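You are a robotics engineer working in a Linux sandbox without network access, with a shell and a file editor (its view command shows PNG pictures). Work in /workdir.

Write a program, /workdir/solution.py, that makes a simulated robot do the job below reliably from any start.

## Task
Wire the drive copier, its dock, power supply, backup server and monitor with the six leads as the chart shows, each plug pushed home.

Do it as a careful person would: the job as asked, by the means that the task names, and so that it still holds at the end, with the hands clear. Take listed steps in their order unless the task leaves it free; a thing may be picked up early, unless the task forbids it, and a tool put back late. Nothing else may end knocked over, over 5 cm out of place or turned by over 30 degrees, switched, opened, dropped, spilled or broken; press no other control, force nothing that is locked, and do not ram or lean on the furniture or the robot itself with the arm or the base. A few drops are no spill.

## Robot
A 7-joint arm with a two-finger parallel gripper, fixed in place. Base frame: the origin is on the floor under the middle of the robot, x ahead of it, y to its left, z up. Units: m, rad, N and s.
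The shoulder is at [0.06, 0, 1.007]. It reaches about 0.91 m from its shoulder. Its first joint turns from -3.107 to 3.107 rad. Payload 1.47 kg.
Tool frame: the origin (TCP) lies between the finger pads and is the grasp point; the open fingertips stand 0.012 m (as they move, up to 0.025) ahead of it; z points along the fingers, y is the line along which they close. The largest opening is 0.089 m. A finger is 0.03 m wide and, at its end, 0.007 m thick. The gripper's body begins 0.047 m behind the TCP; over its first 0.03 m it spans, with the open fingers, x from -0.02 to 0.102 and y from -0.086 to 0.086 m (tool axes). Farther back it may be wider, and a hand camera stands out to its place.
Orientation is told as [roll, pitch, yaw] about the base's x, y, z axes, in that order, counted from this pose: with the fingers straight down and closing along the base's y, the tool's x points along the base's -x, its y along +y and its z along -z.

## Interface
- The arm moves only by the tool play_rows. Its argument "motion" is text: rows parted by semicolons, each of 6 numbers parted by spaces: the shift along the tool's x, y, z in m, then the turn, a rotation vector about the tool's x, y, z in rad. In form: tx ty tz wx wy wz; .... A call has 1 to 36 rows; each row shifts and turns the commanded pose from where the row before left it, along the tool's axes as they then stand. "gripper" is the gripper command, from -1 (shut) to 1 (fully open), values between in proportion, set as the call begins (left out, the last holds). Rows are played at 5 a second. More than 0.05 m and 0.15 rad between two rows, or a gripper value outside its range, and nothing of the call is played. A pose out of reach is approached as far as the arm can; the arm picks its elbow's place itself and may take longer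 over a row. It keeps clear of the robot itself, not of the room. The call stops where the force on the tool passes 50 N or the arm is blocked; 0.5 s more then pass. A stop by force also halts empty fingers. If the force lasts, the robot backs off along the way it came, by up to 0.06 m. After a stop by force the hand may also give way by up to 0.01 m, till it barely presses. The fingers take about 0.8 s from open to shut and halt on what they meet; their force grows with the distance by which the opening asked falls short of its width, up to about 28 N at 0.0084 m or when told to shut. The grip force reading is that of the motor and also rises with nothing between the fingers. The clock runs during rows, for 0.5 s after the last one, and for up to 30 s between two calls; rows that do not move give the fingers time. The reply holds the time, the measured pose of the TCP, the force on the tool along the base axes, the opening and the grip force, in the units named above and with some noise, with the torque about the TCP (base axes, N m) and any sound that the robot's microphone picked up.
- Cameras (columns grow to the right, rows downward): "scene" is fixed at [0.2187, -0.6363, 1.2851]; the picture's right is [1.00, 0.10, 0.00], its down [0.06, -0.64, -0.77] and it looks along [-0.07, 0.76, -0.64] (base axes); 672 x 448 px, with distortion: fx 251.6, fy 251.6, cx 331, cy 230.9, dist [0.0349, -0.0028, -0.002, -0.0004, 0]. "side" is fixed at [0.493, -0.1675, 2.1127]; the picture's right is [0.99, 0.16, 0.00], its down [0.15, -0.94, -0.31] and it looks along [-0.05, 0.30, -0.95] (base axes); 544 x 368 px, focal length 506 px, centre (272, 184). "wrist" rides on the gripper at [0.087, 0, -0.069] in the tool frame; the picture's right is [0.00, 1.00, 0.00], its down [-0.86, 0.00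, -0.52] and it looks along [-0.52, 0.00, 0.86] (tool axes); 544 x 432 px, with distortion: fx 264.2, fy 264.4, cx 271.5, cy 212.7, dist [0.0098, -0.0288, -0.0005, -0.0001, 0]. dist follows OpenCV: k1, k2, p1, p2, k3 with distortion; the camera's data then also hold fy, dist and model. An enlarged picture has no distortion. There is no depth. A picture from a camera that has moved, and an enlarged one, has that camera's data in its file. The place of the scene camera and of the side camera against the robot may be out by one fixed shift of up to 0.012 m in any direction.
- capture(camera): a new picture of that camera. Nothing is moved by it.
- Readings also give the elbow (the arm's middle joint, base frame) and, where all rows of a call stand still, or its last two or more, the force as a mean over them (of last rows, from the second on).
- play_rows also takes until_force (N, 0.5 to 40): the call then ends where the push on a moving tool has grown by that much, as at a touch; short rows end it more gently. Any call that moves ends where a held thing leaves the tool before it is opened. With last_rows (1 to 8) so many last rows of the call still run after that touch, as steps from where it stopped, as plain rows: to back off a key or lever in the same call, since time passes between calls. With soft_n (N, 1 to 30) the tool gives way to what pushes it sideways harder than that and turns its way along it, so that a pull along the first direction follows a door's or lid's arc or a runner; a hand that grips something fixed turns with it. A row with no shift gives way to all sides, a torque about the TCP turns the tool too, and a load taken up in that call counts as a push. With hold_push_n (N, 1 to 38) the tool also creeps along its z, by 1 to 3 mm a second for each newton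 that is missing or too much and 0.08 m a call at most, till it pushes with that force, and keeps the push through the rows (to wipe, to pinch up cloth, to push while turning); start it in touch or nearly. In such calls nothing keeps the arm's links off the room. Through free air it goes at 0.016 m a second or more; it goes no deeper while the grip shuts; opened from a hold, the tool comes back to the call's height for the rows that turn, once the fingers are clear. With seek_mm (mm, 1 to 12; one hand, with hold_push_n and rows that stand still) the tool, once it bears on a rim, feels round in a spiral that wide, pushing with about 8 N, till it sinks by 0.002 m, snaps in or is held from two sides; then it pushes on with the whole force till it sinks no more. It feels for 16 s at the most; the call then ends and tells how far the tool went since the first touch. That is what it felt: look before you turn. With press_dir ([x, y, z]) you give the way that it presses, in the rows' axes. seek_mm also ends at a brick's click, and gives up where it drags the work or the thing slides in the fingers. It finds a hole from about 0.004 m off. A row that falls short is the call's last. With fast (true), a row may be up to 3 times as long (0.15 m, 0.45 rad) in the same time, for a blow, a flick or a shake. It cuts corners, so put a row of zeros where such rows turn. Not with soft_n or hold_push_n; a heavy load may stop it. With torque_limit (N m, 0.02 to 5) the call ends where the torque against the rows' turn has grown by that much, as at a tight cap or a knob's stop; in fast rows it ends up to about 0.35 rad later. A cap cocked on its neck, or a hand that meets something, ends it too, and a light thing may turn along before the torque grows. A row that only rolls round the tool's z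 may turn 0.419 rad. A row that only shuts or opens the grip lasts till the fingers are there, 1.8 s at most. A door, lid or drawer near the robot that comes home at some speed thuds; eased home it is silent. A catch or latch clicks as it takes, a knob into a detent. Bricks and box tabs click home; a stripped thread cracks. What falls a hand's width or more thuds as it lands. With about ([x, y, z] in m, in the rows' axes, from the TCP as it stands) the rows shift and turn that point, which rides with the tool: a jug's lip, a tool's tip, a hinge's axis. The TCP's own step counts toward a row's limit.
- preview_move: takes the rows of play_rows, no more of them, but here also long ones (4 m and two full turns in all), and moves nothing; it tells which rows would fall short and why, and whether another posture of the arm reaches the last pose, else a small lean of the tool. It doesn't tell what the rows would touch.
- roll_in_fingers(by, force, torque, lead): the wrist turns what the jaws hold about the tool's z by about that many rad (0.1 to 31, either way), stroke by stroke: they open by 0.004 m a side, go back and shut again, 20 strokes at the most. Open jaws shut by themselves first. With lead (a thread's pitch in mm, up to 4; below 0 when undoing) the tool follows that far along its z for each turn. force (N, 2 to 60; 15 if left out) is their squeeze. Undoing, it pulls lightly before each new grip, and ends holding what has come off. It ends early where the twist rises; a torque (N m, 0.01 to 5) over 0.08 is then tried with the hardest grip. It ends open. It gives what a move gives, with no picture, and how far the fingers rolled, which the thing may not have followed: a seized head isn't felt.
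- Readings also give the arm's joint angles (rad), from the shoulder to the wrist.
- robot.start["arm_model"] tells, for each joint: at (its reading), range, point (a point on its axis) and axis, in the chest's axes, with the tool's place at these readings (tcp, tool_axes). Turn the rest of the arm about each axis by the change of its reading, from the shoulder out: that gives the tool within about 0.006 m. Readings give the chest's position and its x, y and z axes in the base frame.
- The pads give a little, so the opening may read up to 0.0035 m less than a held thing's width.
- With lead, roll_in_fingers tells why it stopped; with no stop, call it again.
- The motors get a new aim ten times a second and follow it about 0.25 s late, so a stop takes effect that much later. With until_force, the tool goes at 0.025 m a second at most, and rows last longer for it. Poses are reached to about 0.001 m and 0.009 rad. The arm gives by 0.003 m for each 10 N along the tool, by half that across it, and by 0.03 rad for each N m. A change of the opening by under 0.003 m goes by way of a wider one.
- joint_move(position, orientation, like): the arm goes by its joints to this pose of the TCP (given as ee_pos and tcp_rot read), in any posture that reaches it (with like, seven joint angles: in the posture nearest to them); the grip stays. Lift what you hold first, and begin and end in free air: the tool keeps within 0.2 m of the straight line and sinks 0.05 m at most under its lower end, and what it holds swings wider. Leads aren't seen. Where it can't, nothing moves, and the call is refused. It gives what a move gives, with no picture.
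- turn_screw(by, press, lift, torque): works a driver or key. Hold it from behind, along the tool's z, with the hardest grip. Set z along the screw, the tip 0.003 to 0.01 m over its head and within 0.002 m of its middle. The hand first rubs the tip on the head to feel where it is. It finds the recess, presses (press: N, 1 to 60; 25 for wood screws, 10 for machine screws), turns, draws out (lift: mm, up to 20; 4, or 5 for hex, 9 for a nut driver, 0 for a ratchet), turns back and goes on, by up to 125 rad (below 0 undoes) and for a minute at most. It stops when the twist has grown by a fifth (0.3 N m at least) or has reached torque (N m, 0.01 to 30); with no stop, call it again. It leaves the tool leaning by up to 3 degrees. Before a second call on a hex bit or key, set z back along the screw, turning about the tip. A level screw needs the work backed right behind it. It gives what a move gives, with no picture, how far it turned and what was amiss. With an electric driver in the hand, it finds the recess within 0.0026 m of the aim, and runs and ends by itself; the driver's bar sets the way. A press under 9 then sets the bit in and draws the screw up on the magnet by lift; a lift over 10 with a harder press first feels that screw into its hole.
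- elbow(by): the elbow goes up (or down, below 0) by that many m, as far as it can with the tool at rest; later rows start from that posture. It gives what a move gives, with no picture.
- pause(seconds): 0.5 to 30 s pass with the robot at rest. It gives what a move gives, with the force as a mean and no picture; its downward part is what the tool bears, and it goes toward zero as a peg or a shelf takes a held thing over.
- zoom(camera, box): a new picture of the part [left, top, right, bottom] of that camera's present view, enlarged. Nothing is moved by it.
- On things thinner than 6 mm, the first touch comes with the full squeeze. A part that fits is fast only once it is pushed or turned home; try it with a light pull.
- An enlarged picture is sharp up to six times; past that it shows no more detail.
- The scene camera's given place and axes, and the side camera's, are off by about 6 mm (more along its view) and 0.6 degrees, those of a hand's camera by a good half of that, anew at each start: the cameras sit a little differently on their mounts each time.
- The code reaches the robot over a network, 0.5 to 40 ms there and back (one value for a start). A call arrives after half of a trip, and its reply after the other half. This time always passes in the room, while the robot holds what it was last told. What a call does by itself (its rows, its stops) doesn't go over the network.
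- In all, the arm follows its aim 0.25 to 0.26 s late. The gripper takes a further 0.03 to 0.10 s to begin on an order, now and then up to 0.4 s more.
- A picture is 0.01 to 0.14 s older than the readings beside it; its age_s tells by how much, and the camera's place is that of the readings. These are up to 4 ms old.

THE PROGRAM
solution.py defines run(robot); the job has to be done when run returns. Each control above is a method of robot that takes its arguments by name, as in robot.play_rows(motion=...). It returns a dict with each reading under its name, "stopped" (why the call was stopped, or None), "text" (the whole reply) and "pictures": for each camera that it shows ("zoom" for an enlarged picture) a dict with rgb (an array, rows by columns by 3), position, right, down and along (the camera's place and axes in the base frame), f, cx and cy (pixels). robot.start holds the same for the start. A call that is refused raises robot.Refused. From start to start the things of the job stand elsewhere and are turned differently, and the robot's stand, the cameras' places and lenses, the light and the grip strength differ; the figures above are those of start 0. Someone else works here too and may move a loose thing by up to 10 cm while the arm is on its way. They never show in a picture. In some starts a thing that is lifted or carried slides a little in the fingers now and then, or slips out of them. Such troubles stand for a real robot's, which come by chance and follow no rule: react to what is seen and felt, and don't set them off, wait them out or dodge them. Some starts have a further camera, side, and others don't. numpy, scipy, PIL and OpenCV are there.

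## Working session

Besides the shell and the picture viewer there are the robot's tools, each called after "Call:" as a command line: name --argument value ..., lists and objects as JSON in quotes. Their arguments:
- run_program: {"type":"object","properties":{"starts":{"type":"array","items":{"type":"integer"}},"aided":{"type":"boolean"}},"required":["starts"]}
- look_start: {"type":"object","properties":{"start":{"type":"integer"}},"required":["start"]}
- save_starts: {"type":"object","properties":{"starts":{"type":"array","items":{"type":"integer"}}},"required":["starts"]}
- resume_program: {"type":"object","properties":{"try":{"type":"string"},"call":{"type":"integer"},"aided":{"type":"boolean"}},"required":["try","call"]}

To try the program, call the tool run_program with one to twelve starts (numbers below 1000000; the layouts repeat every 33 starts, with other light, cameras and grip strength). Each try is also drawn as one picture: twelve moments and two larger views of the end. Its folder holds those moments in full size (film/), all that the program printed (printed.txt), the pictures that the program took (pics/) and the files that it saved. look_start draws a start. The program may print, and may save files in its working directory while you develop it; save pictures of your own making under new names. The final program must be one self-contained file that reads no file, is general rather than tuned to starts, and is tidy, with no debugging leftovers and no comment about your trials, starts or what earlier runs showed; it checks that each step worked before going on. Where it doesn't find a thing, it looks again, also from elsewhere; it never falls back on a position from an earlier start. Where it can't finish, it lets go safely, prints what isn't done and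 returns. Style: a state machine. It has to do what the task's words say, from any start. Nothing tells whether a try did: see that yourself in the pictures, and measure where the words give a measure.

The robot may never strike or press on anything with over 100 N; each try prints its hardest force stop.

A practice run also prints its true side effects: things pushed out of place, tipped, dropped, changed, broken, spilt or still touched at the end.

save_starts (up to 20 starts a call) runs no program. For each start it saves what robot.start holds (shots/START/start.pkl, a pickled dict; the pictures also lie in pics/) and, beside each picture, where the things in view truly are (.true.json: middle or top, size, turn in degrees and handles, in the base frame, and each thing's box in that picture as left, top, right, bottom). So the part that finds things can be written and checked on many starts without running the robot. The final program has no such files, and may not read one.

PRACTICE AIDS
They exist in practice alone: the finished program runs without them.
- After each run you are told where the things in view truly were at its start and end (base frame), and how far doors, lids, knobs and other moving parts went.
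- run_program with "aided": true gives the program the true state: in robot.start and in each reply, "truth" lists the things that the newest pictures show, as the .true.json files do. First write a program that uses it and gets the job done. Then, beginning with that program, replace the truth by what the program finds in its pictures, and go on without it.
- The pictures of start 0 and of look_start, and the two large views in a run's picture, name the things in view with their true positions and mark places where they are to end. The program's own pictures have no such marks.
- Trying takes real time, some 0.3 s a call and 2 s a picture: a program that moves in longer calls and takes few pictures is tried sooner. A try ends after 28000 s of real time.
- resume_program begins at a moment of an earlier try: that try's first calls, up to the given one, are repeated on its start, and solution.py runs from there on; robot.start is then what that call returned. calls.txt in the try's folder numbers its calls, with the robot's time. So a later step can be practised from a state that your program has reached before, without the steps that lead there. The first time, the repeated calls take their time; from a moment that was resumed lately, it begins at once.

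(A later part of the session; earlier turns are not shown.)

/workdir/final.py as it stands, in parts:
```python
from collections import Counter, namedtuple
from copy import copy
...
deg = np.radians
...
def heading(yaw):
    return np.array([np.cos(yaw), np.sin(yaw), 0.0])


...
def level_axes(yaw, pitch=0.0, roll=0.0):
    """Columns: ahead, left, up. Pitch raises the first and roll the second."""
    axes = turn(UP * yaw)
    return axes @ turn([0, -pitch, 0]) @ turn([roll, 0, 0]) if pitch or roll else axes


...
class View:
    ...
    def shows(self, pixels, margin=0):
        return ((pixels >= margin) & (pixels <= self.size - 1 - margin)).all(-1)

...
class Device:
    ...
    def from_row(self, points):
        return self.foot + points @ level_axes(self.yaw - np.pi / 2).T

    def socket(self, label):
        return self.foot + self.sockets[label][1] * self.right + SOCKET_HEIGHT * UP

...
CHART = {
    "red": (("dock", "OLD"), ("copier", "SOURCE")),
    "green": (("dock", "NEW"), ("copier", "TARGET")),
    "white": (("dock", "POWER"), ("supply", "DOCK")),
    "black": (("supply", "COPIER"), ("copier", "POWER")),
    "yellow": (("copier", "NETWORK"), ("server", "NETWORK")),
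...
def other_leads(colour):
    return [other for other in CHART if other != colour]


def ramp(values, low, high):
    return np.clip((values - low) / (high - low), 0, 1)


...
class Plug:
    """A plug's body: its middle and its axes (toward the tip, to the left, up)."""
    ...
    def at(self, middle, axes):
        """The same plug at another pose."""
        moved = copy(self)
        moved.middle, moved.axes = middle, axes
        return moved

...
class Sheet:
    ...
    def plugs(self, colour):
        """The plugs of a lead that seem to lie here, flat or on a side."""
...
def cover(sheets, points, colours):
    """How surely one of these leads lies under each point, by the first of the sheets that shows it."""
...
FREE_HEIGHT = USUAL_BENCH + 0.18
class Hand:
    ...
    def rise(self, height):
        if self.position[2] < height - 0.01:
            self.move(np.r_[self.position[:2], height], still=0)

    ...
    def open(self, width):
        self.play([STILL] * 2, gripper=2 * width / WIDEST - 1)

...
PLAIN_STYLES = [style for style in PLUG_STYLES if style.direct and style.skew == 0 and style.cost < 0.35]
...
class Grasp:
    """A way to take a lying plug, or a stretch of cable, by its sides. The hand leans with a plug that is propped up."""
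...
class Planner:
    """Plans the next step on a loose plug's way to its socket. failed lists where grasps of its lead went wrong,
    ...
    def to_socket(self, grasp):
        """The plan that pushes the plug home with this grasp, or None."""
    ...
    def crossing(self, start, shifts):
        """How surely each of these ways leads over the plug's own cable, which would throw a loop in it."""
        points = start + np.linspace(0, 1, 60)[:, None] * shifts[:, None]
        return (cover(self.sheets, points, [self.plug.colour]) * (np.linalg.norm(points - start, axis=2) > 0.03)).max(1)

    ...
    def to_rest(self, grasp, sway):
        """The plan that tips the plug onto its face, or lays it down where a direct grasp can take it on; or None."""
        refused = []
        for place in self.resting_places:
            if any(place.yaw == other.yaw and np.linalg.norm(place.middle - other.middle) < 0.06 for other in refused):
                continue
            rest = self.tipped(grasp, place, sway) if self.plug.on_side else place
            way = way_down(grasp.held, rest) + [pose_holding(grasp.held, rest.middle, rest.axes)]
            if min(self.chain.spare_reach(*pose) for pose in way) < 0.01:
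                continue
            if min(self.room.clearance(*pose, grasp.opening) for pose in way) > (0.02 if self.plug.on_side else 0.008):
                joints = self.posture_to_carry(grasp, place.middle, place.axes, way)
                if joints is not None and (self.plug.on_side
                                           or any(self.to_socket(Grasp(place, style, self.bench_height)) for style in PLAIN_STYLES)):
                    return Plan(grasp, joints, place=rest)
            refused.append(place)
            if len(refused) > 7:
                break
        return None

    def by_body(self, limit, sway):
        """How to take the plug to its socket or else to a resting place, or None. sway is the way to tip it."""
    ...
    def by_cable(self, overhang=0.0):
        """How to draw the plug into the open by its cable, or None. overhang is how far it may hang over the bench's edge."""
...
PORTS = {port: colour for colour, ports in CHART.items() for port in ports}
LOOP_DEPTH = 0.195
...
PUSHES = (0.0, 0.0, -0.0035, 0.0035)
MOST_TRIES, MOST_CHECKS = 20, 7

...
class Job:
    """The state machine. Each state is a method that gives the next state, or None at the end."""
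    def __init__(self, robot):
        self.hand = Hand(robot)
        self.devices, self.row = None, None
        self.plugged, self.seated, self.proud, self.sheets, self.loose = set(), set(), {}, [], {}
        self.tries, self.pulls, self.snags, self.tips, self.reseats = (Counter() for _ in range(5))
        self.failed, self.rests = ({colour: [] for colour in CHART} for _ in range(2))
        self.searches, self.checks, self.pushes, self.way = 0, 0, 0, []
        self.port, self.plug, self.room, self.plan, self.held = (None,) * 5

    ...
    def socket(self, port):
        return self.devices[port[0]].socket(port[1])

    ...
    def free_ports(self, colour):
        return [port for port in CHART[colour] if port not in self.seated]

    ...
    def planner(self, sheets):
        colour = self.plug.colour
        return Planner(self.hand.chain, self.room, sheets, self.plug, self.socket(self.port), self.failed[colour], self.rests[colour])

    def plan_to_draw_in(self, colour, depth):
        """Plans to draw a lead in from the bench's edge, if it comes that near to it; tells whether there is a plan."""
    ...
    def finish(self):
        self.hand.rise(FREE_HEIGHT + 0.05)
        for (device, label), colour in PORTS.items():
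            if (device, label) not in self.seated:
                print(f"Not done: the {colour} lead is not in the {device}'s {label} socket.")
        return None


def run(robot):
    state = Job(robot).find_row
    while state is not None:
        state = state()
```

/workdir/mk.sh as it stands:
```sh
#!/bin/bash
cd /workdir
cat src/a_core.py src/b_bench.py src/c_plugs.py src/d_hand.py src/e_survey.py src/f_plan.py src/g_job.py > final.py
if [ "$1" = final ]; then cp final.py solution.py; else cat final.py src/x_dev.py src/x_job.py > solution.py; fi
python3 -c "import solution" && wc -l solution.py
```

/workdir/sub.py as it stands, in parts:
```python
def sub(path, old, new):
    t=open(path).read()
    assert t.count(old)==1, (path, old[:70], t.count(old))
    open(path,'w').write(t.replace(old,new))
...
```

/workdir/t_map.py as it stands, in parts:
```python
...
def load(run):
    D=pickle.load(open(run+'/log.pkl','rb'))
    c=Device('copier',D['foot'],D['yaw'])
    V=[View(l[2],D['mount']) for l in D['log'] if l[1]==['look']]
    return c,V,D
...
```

```bash
cd /workdir && cat sub.py && python3 - <<'E'
from sub import *
sub(A,'from collections import Counter, namedtuple','''"""Wires the drive copier, its dock, power supply, backup server and monitor as the chart shows.

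The hand's camera finds the row of devices and measures their sockets. Then a state machine (Job) goes round:

    survey -> choose -> inspect -> grasp -> carry -> align -> push -> release -> survey

A plug that can't go in as it lies is first laid down anew (lay_down) or drawn into the open (pull_cable), and
one that isn't seen is looked for (search). At the end every plug is looked at in its socket (verify), and one
that isn't home is pushed again (reseat) or plugged in anew.
"""

from collections import Counter, namedtuple''')
sub(G,'MOST_TRIES, MOST_CHECKS = 20, 7','MOST_TRIES, MOST_CHECKS, MOST_REFUSALS = 20, 7, 6')
sub(G,'self.searches, self.checks, self.pushes, self.way = 0, 0, 0, []','self.searches, self.checks, self.pushes, self.refusals, self.way = 0, 0, 0, 0, []')
sub(G,'''        self.hand.rise(FREE_HEIGHT + 0.05)
        for (device, label), colour in PORTS.items():
            if (device, label) not in self.seated:
                print(f"Not done: the {colour} lead is not in the {device}'s {label} socket.")
        return None


def run(robot):
    state = Job(robot).find_row
    while state is not None:
        state = state()''','''        for (device, label), colour in PORTS.items():
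            if (device, label) not in self.seated:
                print(f"Not done: the {colour} lead is not in the {device}'s {label} socket.")
        self.hand.rise(FREE_HEIGHT + 0.05)
        return None

    def after_refusal(self, state):
        """The state that follows one in which the robot refused a call. What the hand holds is set down first."""
        self.refusals += 1
        if state == self.finish:
            return None
        if state in (self.rethink, self.carry, self.lay_down, self.align, self.push):
            return self.put_back
        if state in (self.grasp, self.pull_cable, self.put_back):
            return self.give_up
        return self.verify if self.row and self.refusals < MOST_REFUSALS else self.finish


def run(robot):
    job = Job(robot)
    state = job.find_row
    while state is not None:
        try:
            state = state()
        except robot.Refused:
            state = job.after_refusal(state)''')
E
./mk.sh final; awk 'length($0)>130 {print FILENAME": "FNR": "$0}' src/[a-g]_*.py; cat src/x_dev.py
```

```text
def sub(path, old, new):
    t=open(path).read()
    assert t.count(old)==1, (path, old[:70], t.count(old))
    open(path,'w').write(t.replace(old,new))
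def between(path, a, b, new):
    t=open(path).read(); i=t.index(a); j=t.index(b,i)
    open(path,'w').write(t[:i]+new+t[j:])
P,G,C,H,A='src/f_plan.py','src/g_job.py','src/c_plugs.py','src/d_hand.py','src/a_core.py'
1724 solution.py
src/c_plugs.py: 237:         ends = [Plug(colour, point + 0.018 * heading(yaw), level_axes(yaw)) for yaw in self.row.yaw + deg([180, 130, 230, 90, 270])]
src/c_plugs.py: 321:     across = [min(cover(sheets, side, [colour]).max() for side in sides) * (0.8 if colour == plug.colour else 0.3) for colour in CHART]
src/f_plan.py: 18:              (-0.040, 0.045, 0.053, -0.160, -0.080), (-0.042, 0.042, 0.042, -0.300, -0.160), (0.070, 0.104, 0.016, -0.100, -0.052))
src/f_plan.py: 233:         clutter = np.maximum(cover(self.sheets, points, other_leads(colour)), 0.15 * cover(self.sheets, points, [colour])) @ weights
src/f_plan.py: 291:                                            or any(self.to_socket(Grasp(place, style, self.bench_height)) for style in PLAIN_STYLES)):
src/f_plan.py: 328:                      + 4 * ramp(np.linalg.norm(ends - plug.middle, axis=1), 0.05, 0.015) + ramp(pulls @ stretch.axes[:, 0], 0, 0.05)
src/f_plan.py: 330:                      + 5 * np.linalg.norm(pulls, axis=1) + self.crossing(stretch.middle, pulls) + 30 * tethered * np.maximum(strain, 0))
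src/g_job.py: 48:         return Planner(self.hand.chain, self.room, sheets, self.plug, self.socket(self.port), self.failed[colour], self.rests[colour])
src/g_job.py: 105:             return plugs[0], min(ports, key=lambda port: np.linalg.norm(self.socket(port) - plugs[0].middle) + self.tries[port] // 7)
src/g_job.py: 117:         loop = self.row.from_row(np.c_[(left + right + (right - left) * np.cos(angles)) / 2, -LOOP_DEPTH * np.sin(angles), 0 * angles])
src/g_job.py: 119:         gaps = [min(np.linalg.norm(loop - plug.middle + back * plug.axes[:, 0], axis=1).min() for back in (0, 0.035)) for plug in others]
src/g_job.py: 138:         plug.width += (hand.width - plug.width) * (1 - 2 * plug.rounding / plug.width) * (hand.width > plug.width + 0.001) - 0.0003
src/g_job.py: 202:         """Fetches a plug that hangs over the edge; else goes on with one that was just laid down, or with the most urgent lead."""
src/g_job.py: 208:             if sum(plug.fit > 0.65 for plug in self.loose[colour]) < len(self.free_ports(colour)) and self.plan_to_draw_in(colour, 0.01):
src/g_job.py: 211:         laid_down = [plug for plug in self.loose[place.colour] if np.linalg.norm(plug.middle - place.middle) < 0.08] if place else []
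src/g_job.py: 247:             self.plan = planner.by_body(limit, sway) or planner.by_cable() or planner.by_body(np.inf, sway) or planner.by_body(12, -sway)
src/g_job.py: 388:             grasp, axes = Grasp(plug.at(hold, level_axes(plug.yaw + lean)), style, self.row.foot[2]), level_axes(self.row.yaw + lean)


import pickle as _pk, time as _tm, traceback as _tb
np.set_printoptions(suppress=True,linewidth=220,precision=4)
_LOG=[]
def out(*a):
    with open('dev.txt','a') as f: print(*a,file=f)
class Spy:
    def __init__(s,r): s.r=r; s.start=r.start; s.Refused=r.Refused; s.n=0; s.truth=None; s.last=r.start
    def __getattr__(s,name):
        f=getattr(s.r,name)
        def g(**k):
            import sys
            fr=sys._getframe(1); names=[]
            while fr and len(names)<4 and fr.f_code.co_name not in('run','run0'):
                if fr.f_code.co_name not in('play','<listcomp>','<genexpr>'): names.append(fr.f_code.co_name)
                fr=fr.f_back
            try: r=f(**k)
            except s.Refused as e:
                out('   REFUSED',name,'<'.join(names),str(e)[:300]); raise
            s.n+=1
            if 'truth' in r: s.truth=r['truth']
            if name not in('zoom','capture','preview_move'): s.last=r
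            extra=[l[:170] for l in r['text'].split('\n') if l.split(':')[0] not in ('time','ee_pos','tcp_rot','force','ft_torque','width','grip_force','joint angles','elbow','chest position','chest axes','mean force','stops so far') and 'joints allow' not in l and 'changed by as much' not in l and name not in('zoom','capture')]
            if name in('zoom','capture'):
                _LOG.append((s.n,names,dict(list(r['pictures'].values())[0]),s.last['ee_pos'],s.last['tcp_rot'],s.last['width']))
                out('   #%d'%s.n,name,'<'.join(names),'pic',len(_LOG)-1)
            elif name!='pause':
                out('   #%d'%s.n,name,'<'.join(names),'t',r['time'],'p',r['ee_pos'],'F',r['force'],'w',r['width'],'q',np.round(r['joint angles'],1),'STOP' if r['stopped'] else '',extra or '')
            return r
        return g
def save(**k): _pk.dump(dict(log=_LOG,**k),open('log.pkl','wb'))
```

```bash
cd /workdir && grep -h REFUSED runs/0[12]*/dev.txt runs/030*/dev.txt | awk '{print $2}' | sort | uniq -c; python3 - <<'E'
from sub import *
sub(C,'''        ends = [Plug(colour, point + 0.018 * heading(yaw), level_axes(yaw)) for yaw in self.row.yaw + deg([180, 130, 230, 90, 270])]
''','''        yaws = self.row.yaw + deg([180, 130, 230, 90, 270])
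        ends = [Plug(colour, point + 0.018 * heading(yaw), level_axes(yaw)) for yaw in yaws]
''')
sub(C,'''    across = [min(cover(sheets, side, [colour]).max() for side in sides) * (0.8 if colour == plug.colour else 0.3) for colour in CHART]
''','''    across = [min(cover(sheets, side, [colour]).max() for side in sides) * (0.8 if colour == plug.colour else 0.3)
              for colour in CHART]
''')
sub(P,'''(-0.042, 0.042, 0.042, -0.300, -0.160), (0.070, 0.104, 0.016, -0.100, -0.052))''','''(-0.042, 0.042, 0.042, -0.300, -0.160),
             (0.070, 0.104, 0.016, -0.100, -0.052))''')
sub(P,'''        clutter = np.maximum(cover(self.sheets, points, other_leads(colour)), 0.15 * cover(self.sheets, points, [colour])) @ weights
''','''        own, others = (cover(self.sheets, points, colours) for colours in ([colour], other_leads(colour)))
        clutter = np.maximum(others, 0.15 * own) @ weights
''')
sub(P,'''                if joints is not None and (self.plug.on_side
                                           or any(self.to_socket(Grasp(place, style, self.bench_height)) for style in PLAIN_STYLES)):
''','''                onward = (self.to_socket(Grasp(place, style, self.bench_height)) for style in PLAIN_STYLES)
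                if joints is not None and (self.plug.on_side or any(onward)):
''')
sub(P,'''                     + 4 * ramp(np.linalg.norm(ends - plug.middle, axis=1), 0.05, 0.015) + ramp(pulls @ stretch.axes[:, 0], 0, 0.05)
''','''                     + 4 * ramp(np.linalg.norm(ends - plug.middle, axis=1), 0.05, 0.015)
                     + ramp(pulls @ stretch.axes[:, 0], 0, 0.05)
''')
sub(P,'''                     + 5 * np.linalg.norm(pulls, axis=1) + self.crossing(stretch.middle, pulls) + 30 * tethered * np.maximum(strain, 0))
''','''                     + 5 * np.linalg.norm(pulls, axis=1) + self.crossing(stretch.middle, pulls)
                     + 30 * tethered * np.maximum(strain, 0))
''')
sub(G,'''        colour = self.plug.colour
        return Planner(self.hand.chain, self.room, sheets, self.plug, self.socket(self.port), self.failed[colour], self.rests[colour])
''','''        colour, socket = self.plug.colour, self.socket(self.port)
        return Planner(self.hand.chain, self.room, sheets, self.plug, socket, self.failed[colour], self.rests[colour])
''')
sub(G,'''            return plugs[0], min(ports, key=lambda port: np.linalg.norm(self.socket(port) - plugs[0].middle) + self.tries[port] // 7)
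''','''            plug = plugs[0]
            return plug, min(ports, key=lambda port: np.linalg.norm(self.socket(port) - plug.middle) + self.tries[port] // 7)
''')
sub(G,'''        loop = self.row.from_row(np.c_[(left + right + (right - left) * np.cos(angles)) / 2, -LOOP_DEPTH * np.sin(angles), 0 * angles])
''','''        places = (left + right + (right - left) * np.cos(angles)) / 2
        loop = self.row.from_row(np.c_[places, -LOOP_DEPTH * np.sin(angles), 0 * angles])
''')
sub(G,'''for back in (0, 0.035)) for plug in others]''','''for back in (0, 0.035))
                for plug in others]''')
sub(G,'''        plug.width += (hand.width - plug.width) * (1 - 2 * plug.rounding / plug.width) * (hand.width > plug.width + 0.001) - 0.0003
''','''        if hand.width > plug.width + 0.001:
            plug.width += (hand.width - plug.width) * (1 - 2 * plug.rounding / plug.width)
        plug.width -= 0.0003
''')
sub(G,'''"""Fetches a plug that hangs over the edge; else goes on with one that was just laid down, or with the most urgent lead."""''','''"""Takes a plug that hangs over the edge first, then one that was just laid down, then the most urgent lead."""''')
sub(G,'''            if sum(plug.fit > 0.65 for plug in self.loose[colour]) < len(self.free_ports(colour)) and self.plan_to_draw_in(colour, 0.01):
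''','''            plainly_seen = sum(plug.fit > 0.65 for plug in self.loose[colour])
            if plainly_seen < len(self.free_ports(colour)) and self.plan_to_draw_in(colour, 0.01):
''')
sub(G,'''        laid_down = [plug for plug in self.loose[place.colour] if np.linalg.norm(plug.middle - place.middle) < 0.08] if place else []
''','''        laid_down = place and [plug for plug in self.loose[place.colour] if np.linalg.norm(plug.middle - place.middle) < 0.08]
''')
sub(G,'''            self.plan = planner.by_body(limit, sway) or planner.by_cable() or planner.by_body(np.inf, sway) or planner.by_body(12, -sway)
''','''            self.plan = (planner.by_body(limit, sway) or planner.by_cable()
                         or planner.by_body(np.inf, sway) or planner.by_body(12, -sway))
''')
sub(G,'''            grasp, axes = Grasp(plug.at(hold, level_axes(plug.yaw + lean)), style, self.row.foot[2]), level_axes(self.row.yaw + lean)
''','''            grasp = Grasp(plug.at(hold, level_axes(plug.yaw + lean)), style, self.row.foot[2])
            axes = level_axes(self.row.yaw + lean)
''')
E
./mk.sh final; awk 'length($0)>130' final.py | wc -l; grep -nE "\b(trial|start [0-9]|debug|TODO|earlier run|layout)" final.py
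```

```text
    372 joint_move
1738 solution.py
0
```

Call:
run_program --starts '[200,201,202,203,204,205,206,207,208,209,210,211]'

```text
start 200: the program ran to its end; ended at 1044 s after 645 calls; force stops 0; side effects: none; picture: runs/031_start200/film.png
truly, at the start (base frame, m): red lead middle [0.413, 0.266, 0.742]; red plug middle [0.278, 0.321, 0.745], turned 81.0 degrees; red plug middle [0.286, 0.373, 0.745], turned 81.0 degrees; green lead middle [0.243, 0.212, 0.742]; green plug middle [0.14, 0.337, 0.745], turned 30.0 degrees; green plug middle [0.185, 0.363, 0.745], turned 30.0 degrees; white lead middle [0.691, 0.067, 0.763]; white plug middle [0.623, 0.055, 0.746], turned 80.0 degrees; white plug middle [0.633, 0.106, 0.746], turned 80.0 degrees; black lead middle [0.488, 0.027, 0.743]; black plug middle [0.407, 0.09, 0.746], turned 38.0 degrees; black plug middle [0.448, 0.122, 0.746], turned 38.0 degrees; yellow lead middle [0.788, -0.097, 0.743]; yellow plug middle [0.686, -0.035, 0.746], turned 46.0 degrees; yellow plug middle [0.722, 0.002, 0.746], turned 46.0 degrees; purple lead middle [0.727, -0.234, 0.743]
truly, at the end (base frame, m): red lead middle [0.38, 0.265, 0.753]; red plug middle [0.324, 0.473, 0.773], turned -45.0 degrees; red plug middle [0.593, 0.204, 0.774], turned -46.0 degrees; green lead middle [0.407, 0.215, 0.753]; green plug middle [0.359, 0.437, 0.773], turned -45.0 degrees; green plug middle [0.628, 0.169, 0.774], turned -45.0 degrees; white lead middle [0.399, 0.358, 0.772]; white plug middle [0.395, 0.402, 0.773], turned 136.0 degrees; white plug middle [0.457, 0.34, 0.774], turned -46.0 degrees; black lead middle [0.46, 0.201, 0.758]; black plug middle [0.496, 0.302, 0.774], turned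 -45.0 degrees; black plug middle [0.558, 0.24, 0.774], turned -45.0 degrees; yellow lead middle [0.648, -0.003, 0.755]; yellow plug middle [0.665, 0.135, 0.774], turned -45.0 degrees; yellow plug middle [0.778, 0.021, 0.774], turned -45.0 degrees; purple lead middle [0.702, -0.068, 0.756]

start 201: the program ran to its end; ended at 2694 s after 1820 calls; force stops 0; side effects: none; picture: runs/031_start201/film.png
truly, at the start (base frame, m): red lead middle [0.409, 0.285, 0.742]; red plug middle [0.325, 0.419, 0.745], turned 29.0 degrees; red plug middle [0.369, 0.444, 0.745], turned 22.0 degrees; green lead middle [0.436, 0.206, 0.745]; green plug middle [0.289, 0.284, 0.745], turned 56.0 degrees; green plug middle [0.315, 0.299, 0.745], turned 48.0 degrees; white lead middle [0.679, 0.092, 0.743]; white plug middle [0.577, 0.103, 0.746], turned 69.0 degrees; white plug middle [0.596, 0.152, 0.746], turned 69.0 degrees; black lead middle [0.564, 0.222, 0.743]; black plug middle [0.469, 0.26, 0.746], turned 53.0 degrees; black plug middle [0.498, 0.301, 0.746], turned 55.0 degrees; yellow lead middle [0.803, -0.073, 0.743]; yellow plug middle [0.734, 0.025, 0.746], turned 22.0 degrees; yellow plug middle [0.783, 0.044, 0.746], turned 22.0 degrees; purple lead middle [0.738, -0.108, 0.743]
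truly, at the end (base frame, m): red lead middle [0.486, 0.289, 0.751]; red plug middle [0.36, 0.508, 0.774], turned -45.0 degrees; red plug middle [0.628, 0.239, 0.774], turned -45.0 degrees; green lead middle [0.45, 0.26, 0.757]; green plug middle [0.395, 0.473, 0.774], turned -45.0 degrees; green plug middle [0.663, 0.204, 0.773], turned -45.0 degrees; white lead middle [0.39, 0.376, 0.76]; white plug middle [0.493, 0.375, 0.774], turned -45.0 degrees; white plug middle [0.43, 0.437, 0.775], turned -45.0 degrees; black lead middle [0.494, 0.239, 0.757]; black plug middle [0.531, 0.337, 0.774], turned -45.0 degrees; black plug middle [0.593, 0.275, 0.774], turned -45.0 degrees; yellow lead middle [0.685, 0.031, 0.756]; yellow plug middle [0.7, 0.169, 0.774], turned -44.0 degrees; yellow plug middle [0.814, 0.057, 0.774], turned -45.0 degrees; purple lead middle [0.714, -0.022, 0.761]
Not done: the purple lead is not in the copier's SCREEN socket.

start 202: the program ran to its end; ended at 2168 s after 1393 calls; force stops 0; side effects: none; picture: runs/031_start202/film.png
truly, at the start (base frame, m): red lead middle [0.428, 0.431, 0.742]; red plug middle [0.295, 0.524, 0.745], turned 46.0 degrees; red plug middle [0.332, 0.561, 0.745], turned 46.0 degrees; green lead middle [0.378, 0.324, 0.742]; green plug middle [0.235, 0.4, 0.745], turned 53.0 degrees; green plug middle [0.266, 0.441, 0.745], turned 53.0 degrees; white lead middle [0.584, 0.213, 0.743]; white plug middle [0.511, 0.285, 0.746], turned 31.0 degrees; white plug middle [0.555, 0.312, 0.746], turned 31.0 degrees; black lead middle [0.52, 0.132, 0.743]; black plug middle [0.44, 0.166, 0.746], turned 67.0 degrees; black plug middle [0.461, 0.214, 0.746], turned 67.0 degrees; yellow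 lead middle [0.616, 0.063, 0.743]; yellow plug middle [0.518, 0.13, 0.747], turned 43.0 degrees; yellow plug middle [0.556, 0.166, 0.746], turned 43.0 degrees; purple lead middle [0.746, -0.01, 0.743]
truly, at the end (base frame, m): red lead middle [0.384, 0.396, 0.758]; red plug middle [0.324, 0.614, 0.774], turned -45.0 degrees; red plug middle [0.593, 0.345, 0.774], turned -45.0 degrees; green lead middle [0.442, 0.382, 0.766]; green plug middle [0.36, 0.579, 0.774], turned -45.0 degrees; green plug middle [0.628, 0.31, 0.775], turned -46.0 degrees; white lead middle [0.368, 0.436, 0.759]; white plug middle [0.395, 0.542, 0.774], turned -42.0 degrees; white plug middle [0.457, 0.481, 0.775], turned -45.0 degrees; black lead middle [0.478, 0.331, 0.758]; black plug middle [0.496, 0.442, 0.773], turned -43.0 degrees; black plug middle [0.557, 0.381, 0.774], turned -45.0 degrees; yellow lead middle [0.689, 0.157, 0.759]; yellow plug middle [0.665, 0.276, 0.774], turned -44.0 degrees; yellow plug middle [0.778, 0.163, 0.774], turned -45.0 degrees; purple lead middle [0.716, 0.069, 0.756]

start 203: the program ran to its end; ended at 1471 s after 1030 calls; force stops 0; side effects: none; picture: runs/031_start203/film.png
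truly, at the start (base frame, m): red lead middle [0.438, 0.399, 0.742]; red plug middle [0.296, 0.477, 0.745], turned 52.0 degrees; red plug middle [0.328, 0.518, 0.745], turned 52.0 degrees; green lead middle [0.279, 0.411, 0.742]; green plug middle [0.188, 0.542, 0.745], turned 29.0 degrees; green plug middle [0.233, 0.567, 0.745], turned 29.0 degrees; white lead middle [0.626, 0.185, 0.743]; white plug middle [0.558, 0.243, 0.746], turned 36.0 degrees; white plug middle [0.601, 0.273, 0.746], turned 36.0 degrees; black lead middle [0.523, 0.154, 0.743]; black plug middle [0.428, 0.194, 0.746], turned 53.0 degrees; black plug middle [0.46, 0.236, 0.746], turned 53.0 degrees; yellow lead middle [0.805, -0.021, 0.744]; yellow plug middle [0.738, 0.078, 0.747], turned 21.0 degrees; yellow plug middle [0.787, 0.097, 0.746], turned 20.0 degrees; purple lead middle [0.725, 0.019, 0.743]
truly, at the end (base frame, m): red lead middle [0.441, 0.421, 0.755]; red plug middle [0.324, 0.614, 0.774], turned -45.0 degrees; red plug middle [0.593, 0.345, 0.774], turned -45.0 degrees; green lead middle [0.406, 0.357, 0.753]; green plug middle [0.36, 0.579, 0.774], turned -45.0 degrees; green plug middle [0.628, 0.31, 0.773], turned -45.0 degrees; white lead middle [0.377, 0.478, 0.775]; white plug middle [0.395, 0.544, 0.774], turned 135.0 degrees; white plug middle [0.457, 0.481, 0.774], turned -45.0 degrees; black lead middle [0.461, 0.341, 0.758]; black plug middle [0.495, 0.443, 0.774], turned -45.0 degrees; black plug middle [0.558, 0.381, 0.774], turned -45.0 degrees; yellow lead middle [0.691, 0.074, 0.749]; yellow plug middle [0.761, 0.142, 0.746], turned -68.0 degrees; yellow plug middle [0.778, 0.163, 0.774], turned -45.0 degrees; purple lead middle [0.709, 0.076, 0.758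]
Not done: the yellow lead is not in the copier's NETWORK socket.

start 204: the program ran to its end; ended at 944 s after 593 calls; force stops 0; side effects: none; picture: runs/031_start204/film.png
truly, at the start (base frame, m): red lead middle [0.301, 0.358, 0.742]; red plug middle [0.226, 0.471, 0.745], turned 40.0 degrees; red plug middle [0.266, 0.504, 0.745], turned 40.0 degrees; green lead middle [0.226, 0.294, 0.742]; green plug middle [0.109, 0.398, 0.745], turned 48.0 degrees; green plug middle [0.143, 0.437, 0.745], turned 48.0 degrees; white lead middle [0.45, 0.173, 0.743]; white plug middle [0.383, 0.251, 0.746], turned 26.0 degrees; white plug middle [0.43, 0.274, 0.746], turned 26.0 degrees; black lead middle [0.342, 0.272, 0.744]; black plug middle [0.269, 0.32, 0.746], turned 63.0 degrees; black plug middle [0.293, 0.366, 0.746], turned 63.0 degrees; yellow lead middle [0.675, 0.004, 0.743]; yellow plug middle [0.581, 0.077, 0.746], turned 39.0 degrees; yellow plug middle [0.622, 0.11, 0.746], turned 39.0 degrees; purple lead middle [0.528, -0.029, 0.743]
truly, at the end (base frame, m): red lead middle [0.258, 0.439, 0.756]; red plug middle [0.451, 0.345, 0.774], turned -45.0 degrees; red plug middle [0.183, 0.614, 0.773], turned -45.0 degrees; green lead middle [0.257, 0.368, 0.753]; green plug middle [0.218, 0.579, 0.774], turned -45.0 degrees; green plug middle [0.487, 0.31, 0.774], turned -45.0 degrees; white lead middle [0.214, 0.478, 0.766]; white plug middle [0.254, 0.544, 0.774], turned -45.0 degrees; white plug middle [0.316, 0.481, 0.774], turned -46.0 degrees; black lead middle [0.33, 0.412, 0.76]; black plug middle [0.354, 0.443, 0.774], turned -45.0 degrees; black plug middle [0.416, 0.381, 0.774], turned -46.0 degrees;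 yellow lead middle [0.505, 0.14, 0.757]; yellow plug middle [0.524, 0.276, 0.774], turned -45.0 degrees; yellow plug middle [0.637, 0.163, 0.774], turned -45.0 degrees; purple lead middle [0.562, 0.074, 0.755]

start 205: the program ran to its end; ended at 833 s after 525 calls; force stops 0; side effects: none; picture: runs/031_start205/film.png
truly, at the start (base frame, m): red lead middle [0.422, 0.341, 0.742]; red plug middle [0.278, 0.415, 0.745], turned 54.0 degrees; red plug middle [0.309, 0.457, 0.745], turned 54.0 degrees; green lead middle [0.196, 0.268, 0.731]; green plug middle [0.13, 0.414, 0.745], turned 15.0 degrees; green plug middle [0.18, 0.427, 0.745], turned 15.0 degrees; white lead middle [0.565, 0.248, 0.743]; white plug middle [0.474, 0.292, 0.746], turned 52.0 degrees; white plug middle [0.506, 0.333, 0.746], turned 52.0 degrees; black lead middle [0.453, 0.061, 0.743]; black plug middle [0.385, 0.138, 0.746], turned 27.0 degrees; black plug middle [0.431, 0.161, 0.746], turned 27.0 degrees; yellow lead middle [0.784, -0.001, 0.743]; yellow plug middle [0.672, 0.029, 0.746], turned 67.0 degrees; yellow plug middle [0.692, 0.077, 0.746], turned 67.0 degrees; purple lead middle [0.704, -0.072, 0.743]
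truly, at the end (base frame, m): red lead middle [0.373, 0.408, 0.763]; red plug middle [0.289, 0.579, 0.774], turned -45.0 degrees; red plug middle [0.557, 0.31, 0.774], turned -46.0 degrees; green lead middle [0.37, 0.321, 0.753]; green plug middle [0.324, 0.543, 0.773], turned -45.0 degrees; green plug middle [0.593, 0.275, 0.773], turned -45.0 degrees; white lead middle [0.319, 0.41, 0.765]; white plug middle [0.36, 0.508, 0.774], turned -45.0 degrees; white plug middle [0.422, 0.446, 0.774], turned -45.0 degrees; black lead middle [0.423, 0.307, 0.759]; black plug middle [0.46, 0.408, 0.774], turned -45.0 degrees; black plug middle [0.521, 0.345, 0.774], turned -46.0 degrees; yellow lead middle [0.612, 0.105, 0.755]; yellow plug middle [0.63, 0.241, 0.774], turned -45.0 degrees; yellow plug middle [0.743, 0.128, 0.774], turned -45.0 degrees; purple lead middle [0.671, 0.109, 0.767]

start 206: the program ran to its end; ended at 1293 s after 834 calls; force stops 0; side effects: none; picture: runs/031_start206/film.png
truly, at the start (base frame, m): red lead middle [0.386, 0.353, 0.744]; red plug middle [0.22, 0.403, 0.745], turned 64.0 degrees; red plug middle [0.276, 0.458, 0.745], turned 69.0 degrees; green lead middle [0.289, 0.37, 0.742]; green plug middle [0.129, 0.388, 0.745], turned 74.0 degrees; green plug middle [0.141, 0.439, 0.745], turned 76.0 degrees; white lead middle [0.561, 0.19, 0.743]; white plug middle [0.46, 0.198, 0.746], turned 73.0 degrees; white plug middle [0.476, 0.248, 0.746], turned 70.0 degrees; black lead middle [0.433, 0.083, 0.743]; black plug middle [0.336, 0.116, 0.746], turned 57.0 degrees; black plug middle [0.364, 0.159, 0.746], turned 57.0 degrees; yellow lead middle [0.727, 0.005, 0.743]; yellow plug middle [0.619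, 0.049, 0.746], turned 60.0 degrees; yellow plug middle [0.644, 0.094, 0.746], turned 60.0 degrees; purple lead middle [0.684, -0.059, 0.743]
truly, at the end (base frame, m): red lead middle [0.332, 0.321, 0.766]; red plug middle [0.253, 0.543, 0.774], turned -45.0 degrees; red plug middle [0.521, 0.275, 0.774], turned -49.0 degrees; green lead middle [0.382, 0.326, 0.762]; green plug middle [0.289, 0.508, 0.773], turned -45.0 degrees; green plug middle [0.558, 0.239, 0.774], turned -45.0 degrees; white lead middle [0.278, 0.425, 0.757]; white plug middle [0.324, 0.473, 0.774], turned -45.0 degrees; white plug middle [0.387, 0.411, 0.774], turned -45.0 degrees; black lead middle [0.375, 0.296, 0.758]; black plug middle [0.425, 0.372, 0.774], turned -45.0 degrees; black plug middle [0.486, 0.311, 0.774], turned -47.0 degrees; yellow lead middle [0.571, 0.074, 0.757]; yellow plug middle [0.594, 0.205, 0.774], turned -45.0 degrees; yellow plug middle [0.708, 0.092, 0.774], turned -45.0 degrees; purple lead middle [0.632, 0.003, 0.757]

start 207: the program ran to its end; ended at 1065 s after 660 calls; force stops 0; side effects: none; picture: runs/031_start207/film.png
truly, at the start (base frame, m): red lead middle [0.304, 0.406, 0.742]; red plug middle [0.218, 0.543, 0.745], turned 23.0 degrees; red plug middle [0.266, 0.564, 0.745], turned 23.0 degrees; green lead middle [0.273, 0.468, 0.746]; green plug middle [0.126, 0.533, 0.745], turned 55.0 degrees; green plug middle [0.156, 0.575, 0.745], turned 55.0 degrees; white lead middle [0.605, 0.154, 0.743]; white plug middle [0.543, 0.191, 0.746], turned 78.0 degrees; white plug middle [0.554, 0.242, 0.746], turned 78.0 degrees; black lead middle [0.511, 0.215, 0.743]; black plug middle [0.467, 0.259, 0.746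], turned 75.0 degrees; black plug middle [0.48, 0.309, 0.746], turned 75.0 degrees; yellow lead middle [0.712, 0.027, 0.743]; yellow plug middle [0.642, 0.124, 0.746], turned 23.0 degrees; yellow plug middle [0.69, 0.144, 0.746], turned 23.0 degrees; purple lead middle [0.685, -0.126, 0.743]
truly, at the end (base frame, m): red lead middle [0.354, 0.381, 0.757]; red plug middle [0.289, 0.579, 0.774], turned -45.0 degrees; red plug middle [0.556, 0.311, 0.774], turned -51.0 degrees; green lead middle [0.388, 0.385, 0.77]; green plug middle [0.324, 0.543, 0.774], turned 135.0 degrees; green plug middle [0.592, 0.275, 0.774], turned -48.0 degrees; white lead middle [0.321, 0.44, 0.762]; white plug middle [0.36, 0.507, 0.774], turned -42.0 degrees; white plug middle [0.422, 0.446, 0.774], turned -45.0 degrees; black lead middle [0.438, 0.393, 0.76]; black plug middle [0.46, 0.408, 0.774], turned -45.0 degrees; black plug middle [0.522, 0.346, 0.773], turned -47.0 degrees; yellow lead middle [0.611, 0.104, 0.758]; yellow plug middle [0.63, 0.241, 0.774], turned -45.0 degrees; yellow plug middle [0.743, 0.127, 0.774], turned -45.0 degrees; purple lead middle [0.668, 0.039, 0.755]

start 208: the program ran to its end; ended at 970 s after 599 calls; force stops 0; side effects: none; picture: runs/031_start208/film.png
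truly, at the start (base frame, m): red lead middle [0.441, -0.051, 0.742]; red plug middle [0.415, 0.092, 0.745], turned 24.0 degrees; red plug middle [0.463, 0.113, 0.745], turned 24.0 degrees; green lead middle [0.266, -0.1, 0.742]; green plug middle [0.291, 0.06, 0.745], turned -18.0 degrees; green plug middle [0.34, 0.044, 0.745], turned -18.0 degrees; white lead middle [0.39, -0.428, 0.743]; white plug middle [0.425, -0.332, 0.746], turned -34.0 degrees; white plug middle [0.468, -0.361, 0.746], turned -34.0 degrees; black lead middle [0.281, -0.435, 0.743]; black plug middle [0.288, -0.333, 0.746], turned -18.0 degrees; black plug middle [0.337, -0.349, 0.746], turned -18.0 degrees; yellow lead middle [0.479, -0.582, 0.743]; yellow plug middle [0.41, -0.489, 0.747], turned 29.0 degrees; yellow plug middle [0.455, -0.463, 0.746], turned 29.0 degrees; purple lead middle [0.348, -0.636, 0.743]
truly, at the end (base frame, m): red lead middle [0.408, -0.076, 0.752]; red plug middle [0.513, 0.105, 0.774], turned -90.0 degrees; red plug middle [0.514, -0.275, 0.774], turned -90.0 degrees; green lead middle [0.389, -0.135, 0.753]; green plug middle [0.513, 0.055, 0.773], turned -90.0 degrees; green plug middle [0.514, -0.325, 0.774], turned -90.0 degrees; white lead middle [0.446, -0.014, 0.769]; white plug middle [0.514, 0.005, 0.774], turned 105.0 degrees; white plug middle [0.514, -0.083, 0.774], turned -90.0 degrees; black lead middle [0.417, -0.183, 0.758]; black plug middle [0.514, -0.137, 0.774], turned -90.0 degrees; black plug middle [0.514, -0.225, 0.774], turned -90.0 degrees; yellow lead middle [0.406, -0.457, 0.756]; yellow plug middle [0.516, -0.375, 0.774], turned -90.0 degrees; yellow plug middle [0.516, -0.535, 0.774], turned -90.0 degrees; purple lead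 middle [0.446, -0.497, 0.766]

start 209: the program ran to its end; ended at 1046 s after 628 calls; force stops 0; side effects: none; picture: runs/031_start209/film.png
truly, at the start (base frame, m): red lead middle [0.268, 0.361, 0.743]; red plug middle [0.149, 0.47, 0.745], turned 39.0 degrees; red plug middle [0.19, 0.503, 0.745], turned 38.0 degrees; green lead middle [0.175, 0.456, 0.742]; green plug middle [0.065, 0.574, 0.745], turned 34.0 degrees; green plug middle [0.108, 0.603, 0.745], turned 33.0 degrees; white lead middle [0.417, 0.195, 0.743]; white plug middle [0.373, 0.288, 0.746], turned 11.0 degrees; white plug middle [0.424, 0.298, 0.746], turned 11.0 degrees; black lead middle [0.429, 0.11, 0.748]; black plug middle [0.329, 0.13, 0.746], turned 65.0 degrees; black plug middle [0.351, 0.177, 0.746], turned 65.0 degrees; yellow lead middle [0.683, 0.034, 0.743]; yellow plug middle [0.578, 0.09, 0.746], turned 49.0 degrees; yellow plug middle [0.612, 0.13, 0.746], turned 49.0 degrees; purple lead middle [0.57, -0.02, 0.743]
truly, at the end (base frame, m): red lead middle [0.275, 0.403, 0.758]; red plug middle [0.183, 0.614, 0.774], turned -45.0 degrees; red plug middle [0.451, 0.345, 0.773], turned -46.0 degrees; green lead middle [0.275, 0.395, 0.77]; green plug middle [0.218, 0.579, 0.774], turned -45.0 degrees; green plug middle [0.487, 0.31, 0.773], turned -46.0 degrees; white lead middle [0.238, 0.517, 0.765]; white plug middle [0.254, 0.544, 0.774], turned -40.0 degrees; white plug middle [0.316, 0.481, 0.774], turned -46.0 degrees; black lead middle [0.32, 0.341, 0.759]; black plug middle [0.354, 0.443, 0.774], turned -45.0 degrees; black plug middle [0.416, 0.381, 0.775], turned -45.0 degrees; yellow lead middle [0.507, 0.138, 0.757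]; yellow plug middle [0.524, 0.276, 0.774], turned -45.0 degrees; yellow plug middle [0.637, 0.163, 0.774], turned -44.0 degrees; purple lead middle [0.562, 0.074, 0.755]

start 210: the program ran to its end; ended at 1306 s after 845 calls; force stops 0; side effects: none; picture: runs/031_start210/film.png
truly, at the start (base frame, m): red lead middle [0.434, 0.36, 0.742]; red plug middle [0.303, 0.456, 0.745], turned 45.0 degrees; red plug middle [0.34, 0.492, 0.745], turned 45.0 degrees; green lead middle [0.343, 0.26, 0.742]; green plug middle [0.215, 0.329, 0.745], turned 75.0 degrees; green plug middle [0.228, 0.379, 0.745], turned 75.0 degrees; white lead middle [0.566, 0.222, 0.743]; white plug middle [0.472, 0.264, 0.746], turned 52.0 degrees; white plug middle [0.504, 0.305, 0.746], turned 52.0 degrees; black lead middle [0.599, -0.04, 0.743]; black plug middle [0.525, 0.01, 0.746], turned 17.0 degrees; black plug middle [0.575, 0.025, 0.746], turned 17.0 degrees; yellow lead middle [0.775, -0.059, 0.743]; yellow plug middle [0.693, 0.027, 0.746], turned 34.0 degrees; yellow plug middle [0.737, 0.055, 0.746], turned 30.0 degrees; purple lead middle [0.745, -0.173, 0.743]
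truly, at the end (base frame, m): red lead middle [0.435, 0.304, 0.76]; red plug middle [0.359, 0.508, 0.774], turned -45.0 degrees; red plug middle [0.628, 0.239, 0.774], turned -45.0 degrees; green lead middle [0.435, 0.257, 0.756]; green plug middle [0.395, 0.473, 0.774], turned -45.0 degrees; green plug middle [0.664, 0.204, 0.774], turned -45.0 degrees; white lead middle [0.391, 0.393, 0.765]; white plug middle [0.43, 0.438, 0.774], turned -45.0 degrees; white plug middle [0.493, 0.375, 0.774], turned -45.0 degrees; black lead middle [0.533, 0.233, 0.772]; black plug middle [0.531, 0.337, 0.774], turned -45.0 degrees; black plug middle [0.593, 0.275, 0.774], turned -45.0 degrees; yellow lead middle [0.682, 0.034, 0.756]; yellow plug middle [0.701, 0.17, 0.774], turned -44.0 degrees; yellow plug middle [0.814, 0.057, 0.774], turned -44.0 degrees; purple lead middle [0.735, -0.03, 0.757]

start 211: the program ran to its end; ended at 1024 s after 643 calls; force stops 0; side effects: none; picture: runs/031_start211/film.png
truly, at the start (base frame, m): red lead middle [0.302, 0.314, 0.742]; red plug middle [0.2, 0.439, 0.745], turned 30.0 degrees; red plug middle [0.245, 0.466, 0.745], turned 30.0 degrees; green lead middle [0.193, 0.386, 0.742]; green plug middle [0.099, 0.479, 0.745], turned 74.0 degrees; green plug middle [0.113, 0.529, 0.745], turned 74.0 degrees; white lead middle [0.527, 0.192, 0.743]; white plug middle [0.425, 0.186, 0.746], turned 79.0 degrees; white plug middle [0.435, 0.237, 0.746], turned 79.0 degrees; black lead middle [0.359, 0.093, 0.743]; black plug middle [0.286, 0.165, 0.746], turned 31.0 degrees; black plug middle [0.331, 0.191, 0.746], turned 31.0 degrees; yellow lead middle [0.69, 0.068, 0.743]; yellow plug middle [0.578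, 0.101, 0.746], turned 66.0 degrees; yellow plug middle [0.598, 0.147, 0.746], turned 67.0 degrees; purple lead middle [0.574, -0.142, 0.742]
truly, at the end (base frame, m): red lead middle [0.312, 0.366, 0.759]; red plug middle [0.218, 0.579, 0.774], turned -45.0 degrees; red plug middle [0.487, 0.31, 0.774], turned -45.0 degrees; green lead middle [0.297, 0.323, 0.752]; green plug middle [0.253, 0.543, 0.773], turned -45.0 degrees; green plug middle [0.522, 0.275, 0.774], turned -45.0 degrees; white lead middle [0.27, 0.417, 0.764]; white plug middle [0.289, 0.508, 0.774], turned -44.0 degrees; white plug middle [0.351, 0.446, 0.774], turned -45.0 degrees; black lead middle [0.354, 0.307, 0.758]; black plug middle [0.389, 0.408, 0.774], turned -45.0 degrees; black plug middle [0.452, 0.345, 0.774], turned -45.0 degrees; yellow lead middle [0.536, 0.109, 0.757]; yellow plug middle [0.559, 0.241, 0.774], turned -45.0 degrees; yellow plug middle [0.672, 0.127, 0.774], turned -45.0 degrees; purple lead middle [0.59, 0.044, 0.758]
```

View /workdir/runs/031_start201/film.png

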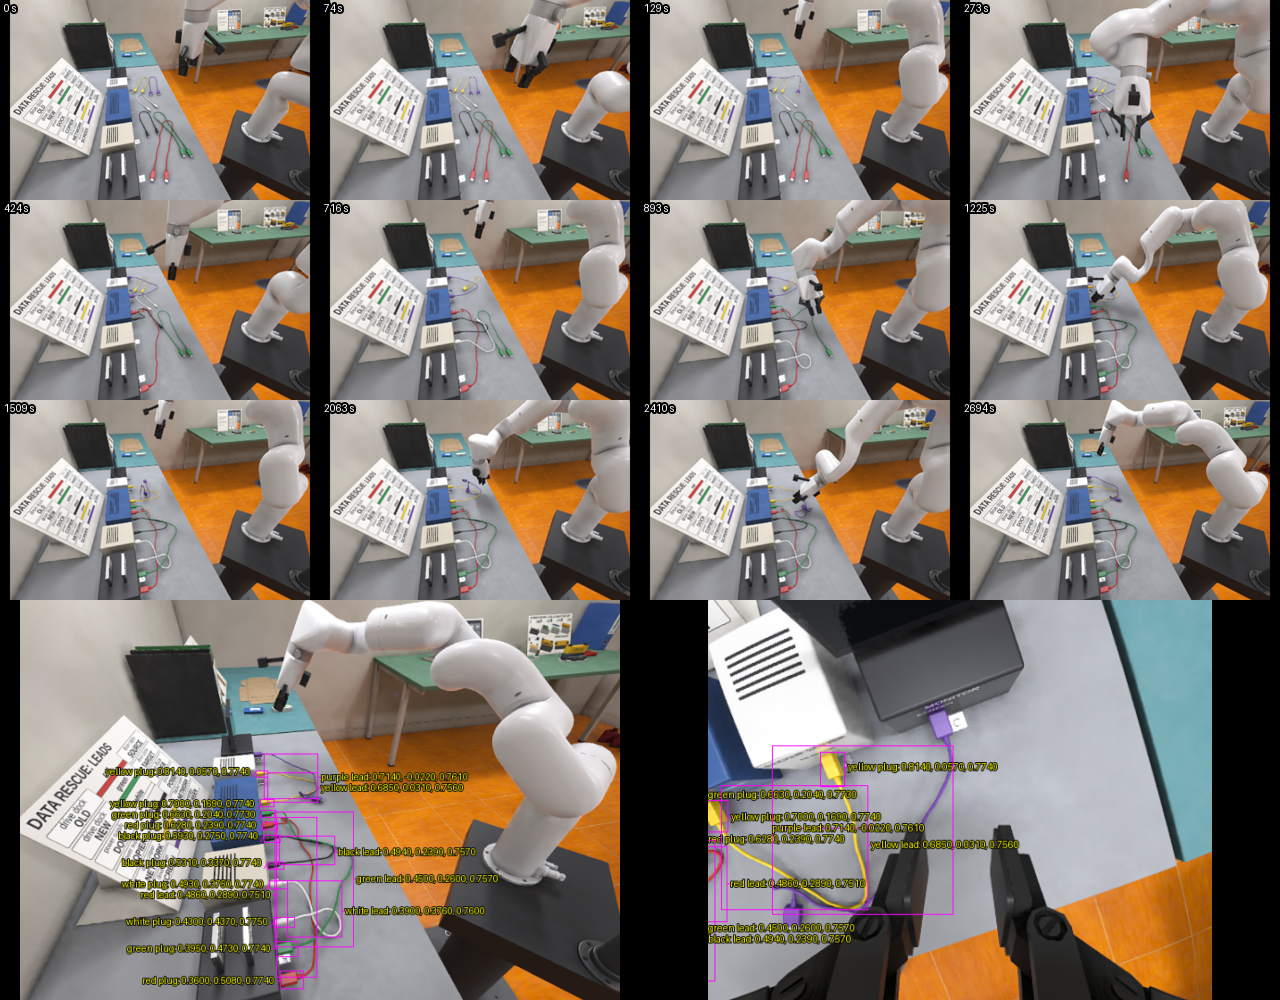

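```bash
cd /workdir && ls runs/031_start201 runs/031_start201/film; ls runs/031_start201/pics | wc -l; ls runs/031_start201/pics | tail -4; sed -n '1,6p;600,612p' runs/031_start201/calls.txt | cut -c1-250
```

```text
runs/031_start201:
calls.txt
film
film.png
pics
printed.txt
solution.py

runs/031_start201/film:
00_0s.png
01_74s.png
02_129s.png
03_273s.png
04_424s.png
05_716s.png
06_893s.png
07_1225s.png
08_1509s.png
09_2063s.png
10_2410s.png
11_2694s.png
908
994_zoom.json
994_zoom.png
995_zoom.json
995_zoom.png
1 3.5 s joint_move
2 4.5 s pause
3 4.5 s capture
4 6.5 s joint_move
5 7.7 s play_rows
6 8.7 s pause
600 942.2 s pause
601 942.2 s zoom
602 943.7 s play_rows
603 946.1 s joint_move
604 947.0 s play_rows
605 948.0 s pause
606 948.0 s zoom
607 949.5 s play_rows
608 952.3 s joint_move
609 953.5 s play_rows
610 954.5 s pause
611 954.5 s zoom
612 961.4 s play_rows
```

```bash
cd /workdir && cat montage.py | head -30; cat > seq.py <<'E'
import sys,glob,cv2,numpy as np,os,re
run=sys.argv[1]; a,b=int(sys.argv[2]),int(sys.argv[3]); mode=sys.argv[4] if len(sys.argv)>4 else 'all'
fs=sorted(glob.glob(f'runs/{run}/pics/*.png'),key=lambda f:int(os.path.basename(f).split('_')[0]))
calls={int(l.split()[0]):l.split()[1] for l in open(f'runs/{run}/calls.txt')}
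ims=[]
for f in fs:
    n=int(os.path.basename(f).split('_')[0])
    if a<=n<=b:
        import json
        j=json.load(open(f[:-3]+'json'))
        im=cv2.imread(f)
        ims.append((n,im,j))
print(len(ims), [ (n,round(j['f'])) for n,_,j in ims][:60])
E
python3 seq.py 031_start201 1000 1100; cat runs/031_start201/pics/995_zoom.json
```

```text
import sys,cv2,numpy as np
def montage(files,out,cols=3,scale=1.0,labels=None):
    ims=[cv2.imread(f) if isinstance(f,str) else f for f in files]
    ims=[cv2.resize(i,None,fx=scale,fy=scale,interpolation=cv2.INTER_CUBIC if scale>1 else cv2.INTER_AREA) for i in ims]
    h=max(i.shape[0] for i in ims);w=max(i.shape[1] for i in ims)
    rows=(len(ims)+cols-1)//cols
    M=np.zeros((rows*h,cols*w,3),np.uint8)
    for k,i in enumerate(ims):
        i=i.copy()
        if labels: cv2.putText(i,str(labels[k]),(4,16),0,0.55,(0,255,255),1)
        M[k//cols*h:k//cols*h+i.shape[0],k%cols*w:k%cols*w+i.shape[1]]=i
    cv2.imwrite(out,M)
30 [(1000, 584), (1005, 866), (1010, 793), (1014, 486), (1015, 489), (1018, 489), (1019, 489), (1023, 732), (1028, 859), (1033, 799), (1037, 486), (1038, 486), (1041, 489), (1042, 489), (1046, 727), (1051, 853), (1056, 793), (1061, 486), (1062, 484), (1065, 489), (1066, 489), (1070, 742), (1075, 859), (1080, 799), (1084, 486), (1085, 486), (1088, 486), (1089, 489), (1093, 732), (1098, 859)]
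{"position": [0.3799, 0.3002, 1.1785], "right": [0.7065, -0.7077, -0.0028], "down": [-0.6794, -0.6792, 0.2776], "along": [-0.1983, -0.1942, -0.9607], "f": 486.0, "cx": 83.8, "cy": 392.1, "age_s": 0.043}
```

```bash
cd /workdir && cat > seq.py <<'E'
import sys,glob,cv2,numpy as np,os,json
run=sys.argv[1]; a,b=int(sys.argv[2]),int(sys.argv[3]); lo=float(sys.argv[4]); hi=float(sys.argv[5]); step=int(sys.argv[6]) if len(sys.argv)>6 else 1
size=int(sys.argv[7]) if len(sys.argv)>7 else 260
fs=sorted(glob.glob(f'runs/{run}/pics/*.png'),key=lambda f:int(os.path.basename(f).split('_')[0]))
calls={int(l.split()[0]):l.split()[1] for l in open(f'runs/{run}/calls.txt')}
ims=[];last=-99
for f in fs:
    n=int(os.path.basename(f).split('_')[0])
    if a<=n<=b:
        j=json.load(open(f[:-3]+'json'))
        if lo<=j['f']<=hi and n-last>=step:
            last=n
            im=cv2.imread(f); s=size/max(im.shape[:2]); im=cv2.resize(im,None,fx=s,fy=s,interpolation=cv2.INTER_AREA)
            t=np.zeros((size,size,3),np.uint8); t[:im.shape[0],:im.shape[1]]=im
            cv2.putText(t,f'{n} {calls.get(n)}s',(3,14),0,0.45,(0,255,255),1); ims.append(t)
cols=max(1,1560//size)
while len(ims)%cols: ims.append(np.zeros_like(ims[0]))
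cv2.imwrite('v/a.png',np.vstack([np.hstack(ims[i:i+cols]) for i in range(0,len(ims),cols)])); print(len(ims))
E
python3 seq.py 031_start201 150 1820 840 900 30
```

```text
30
```

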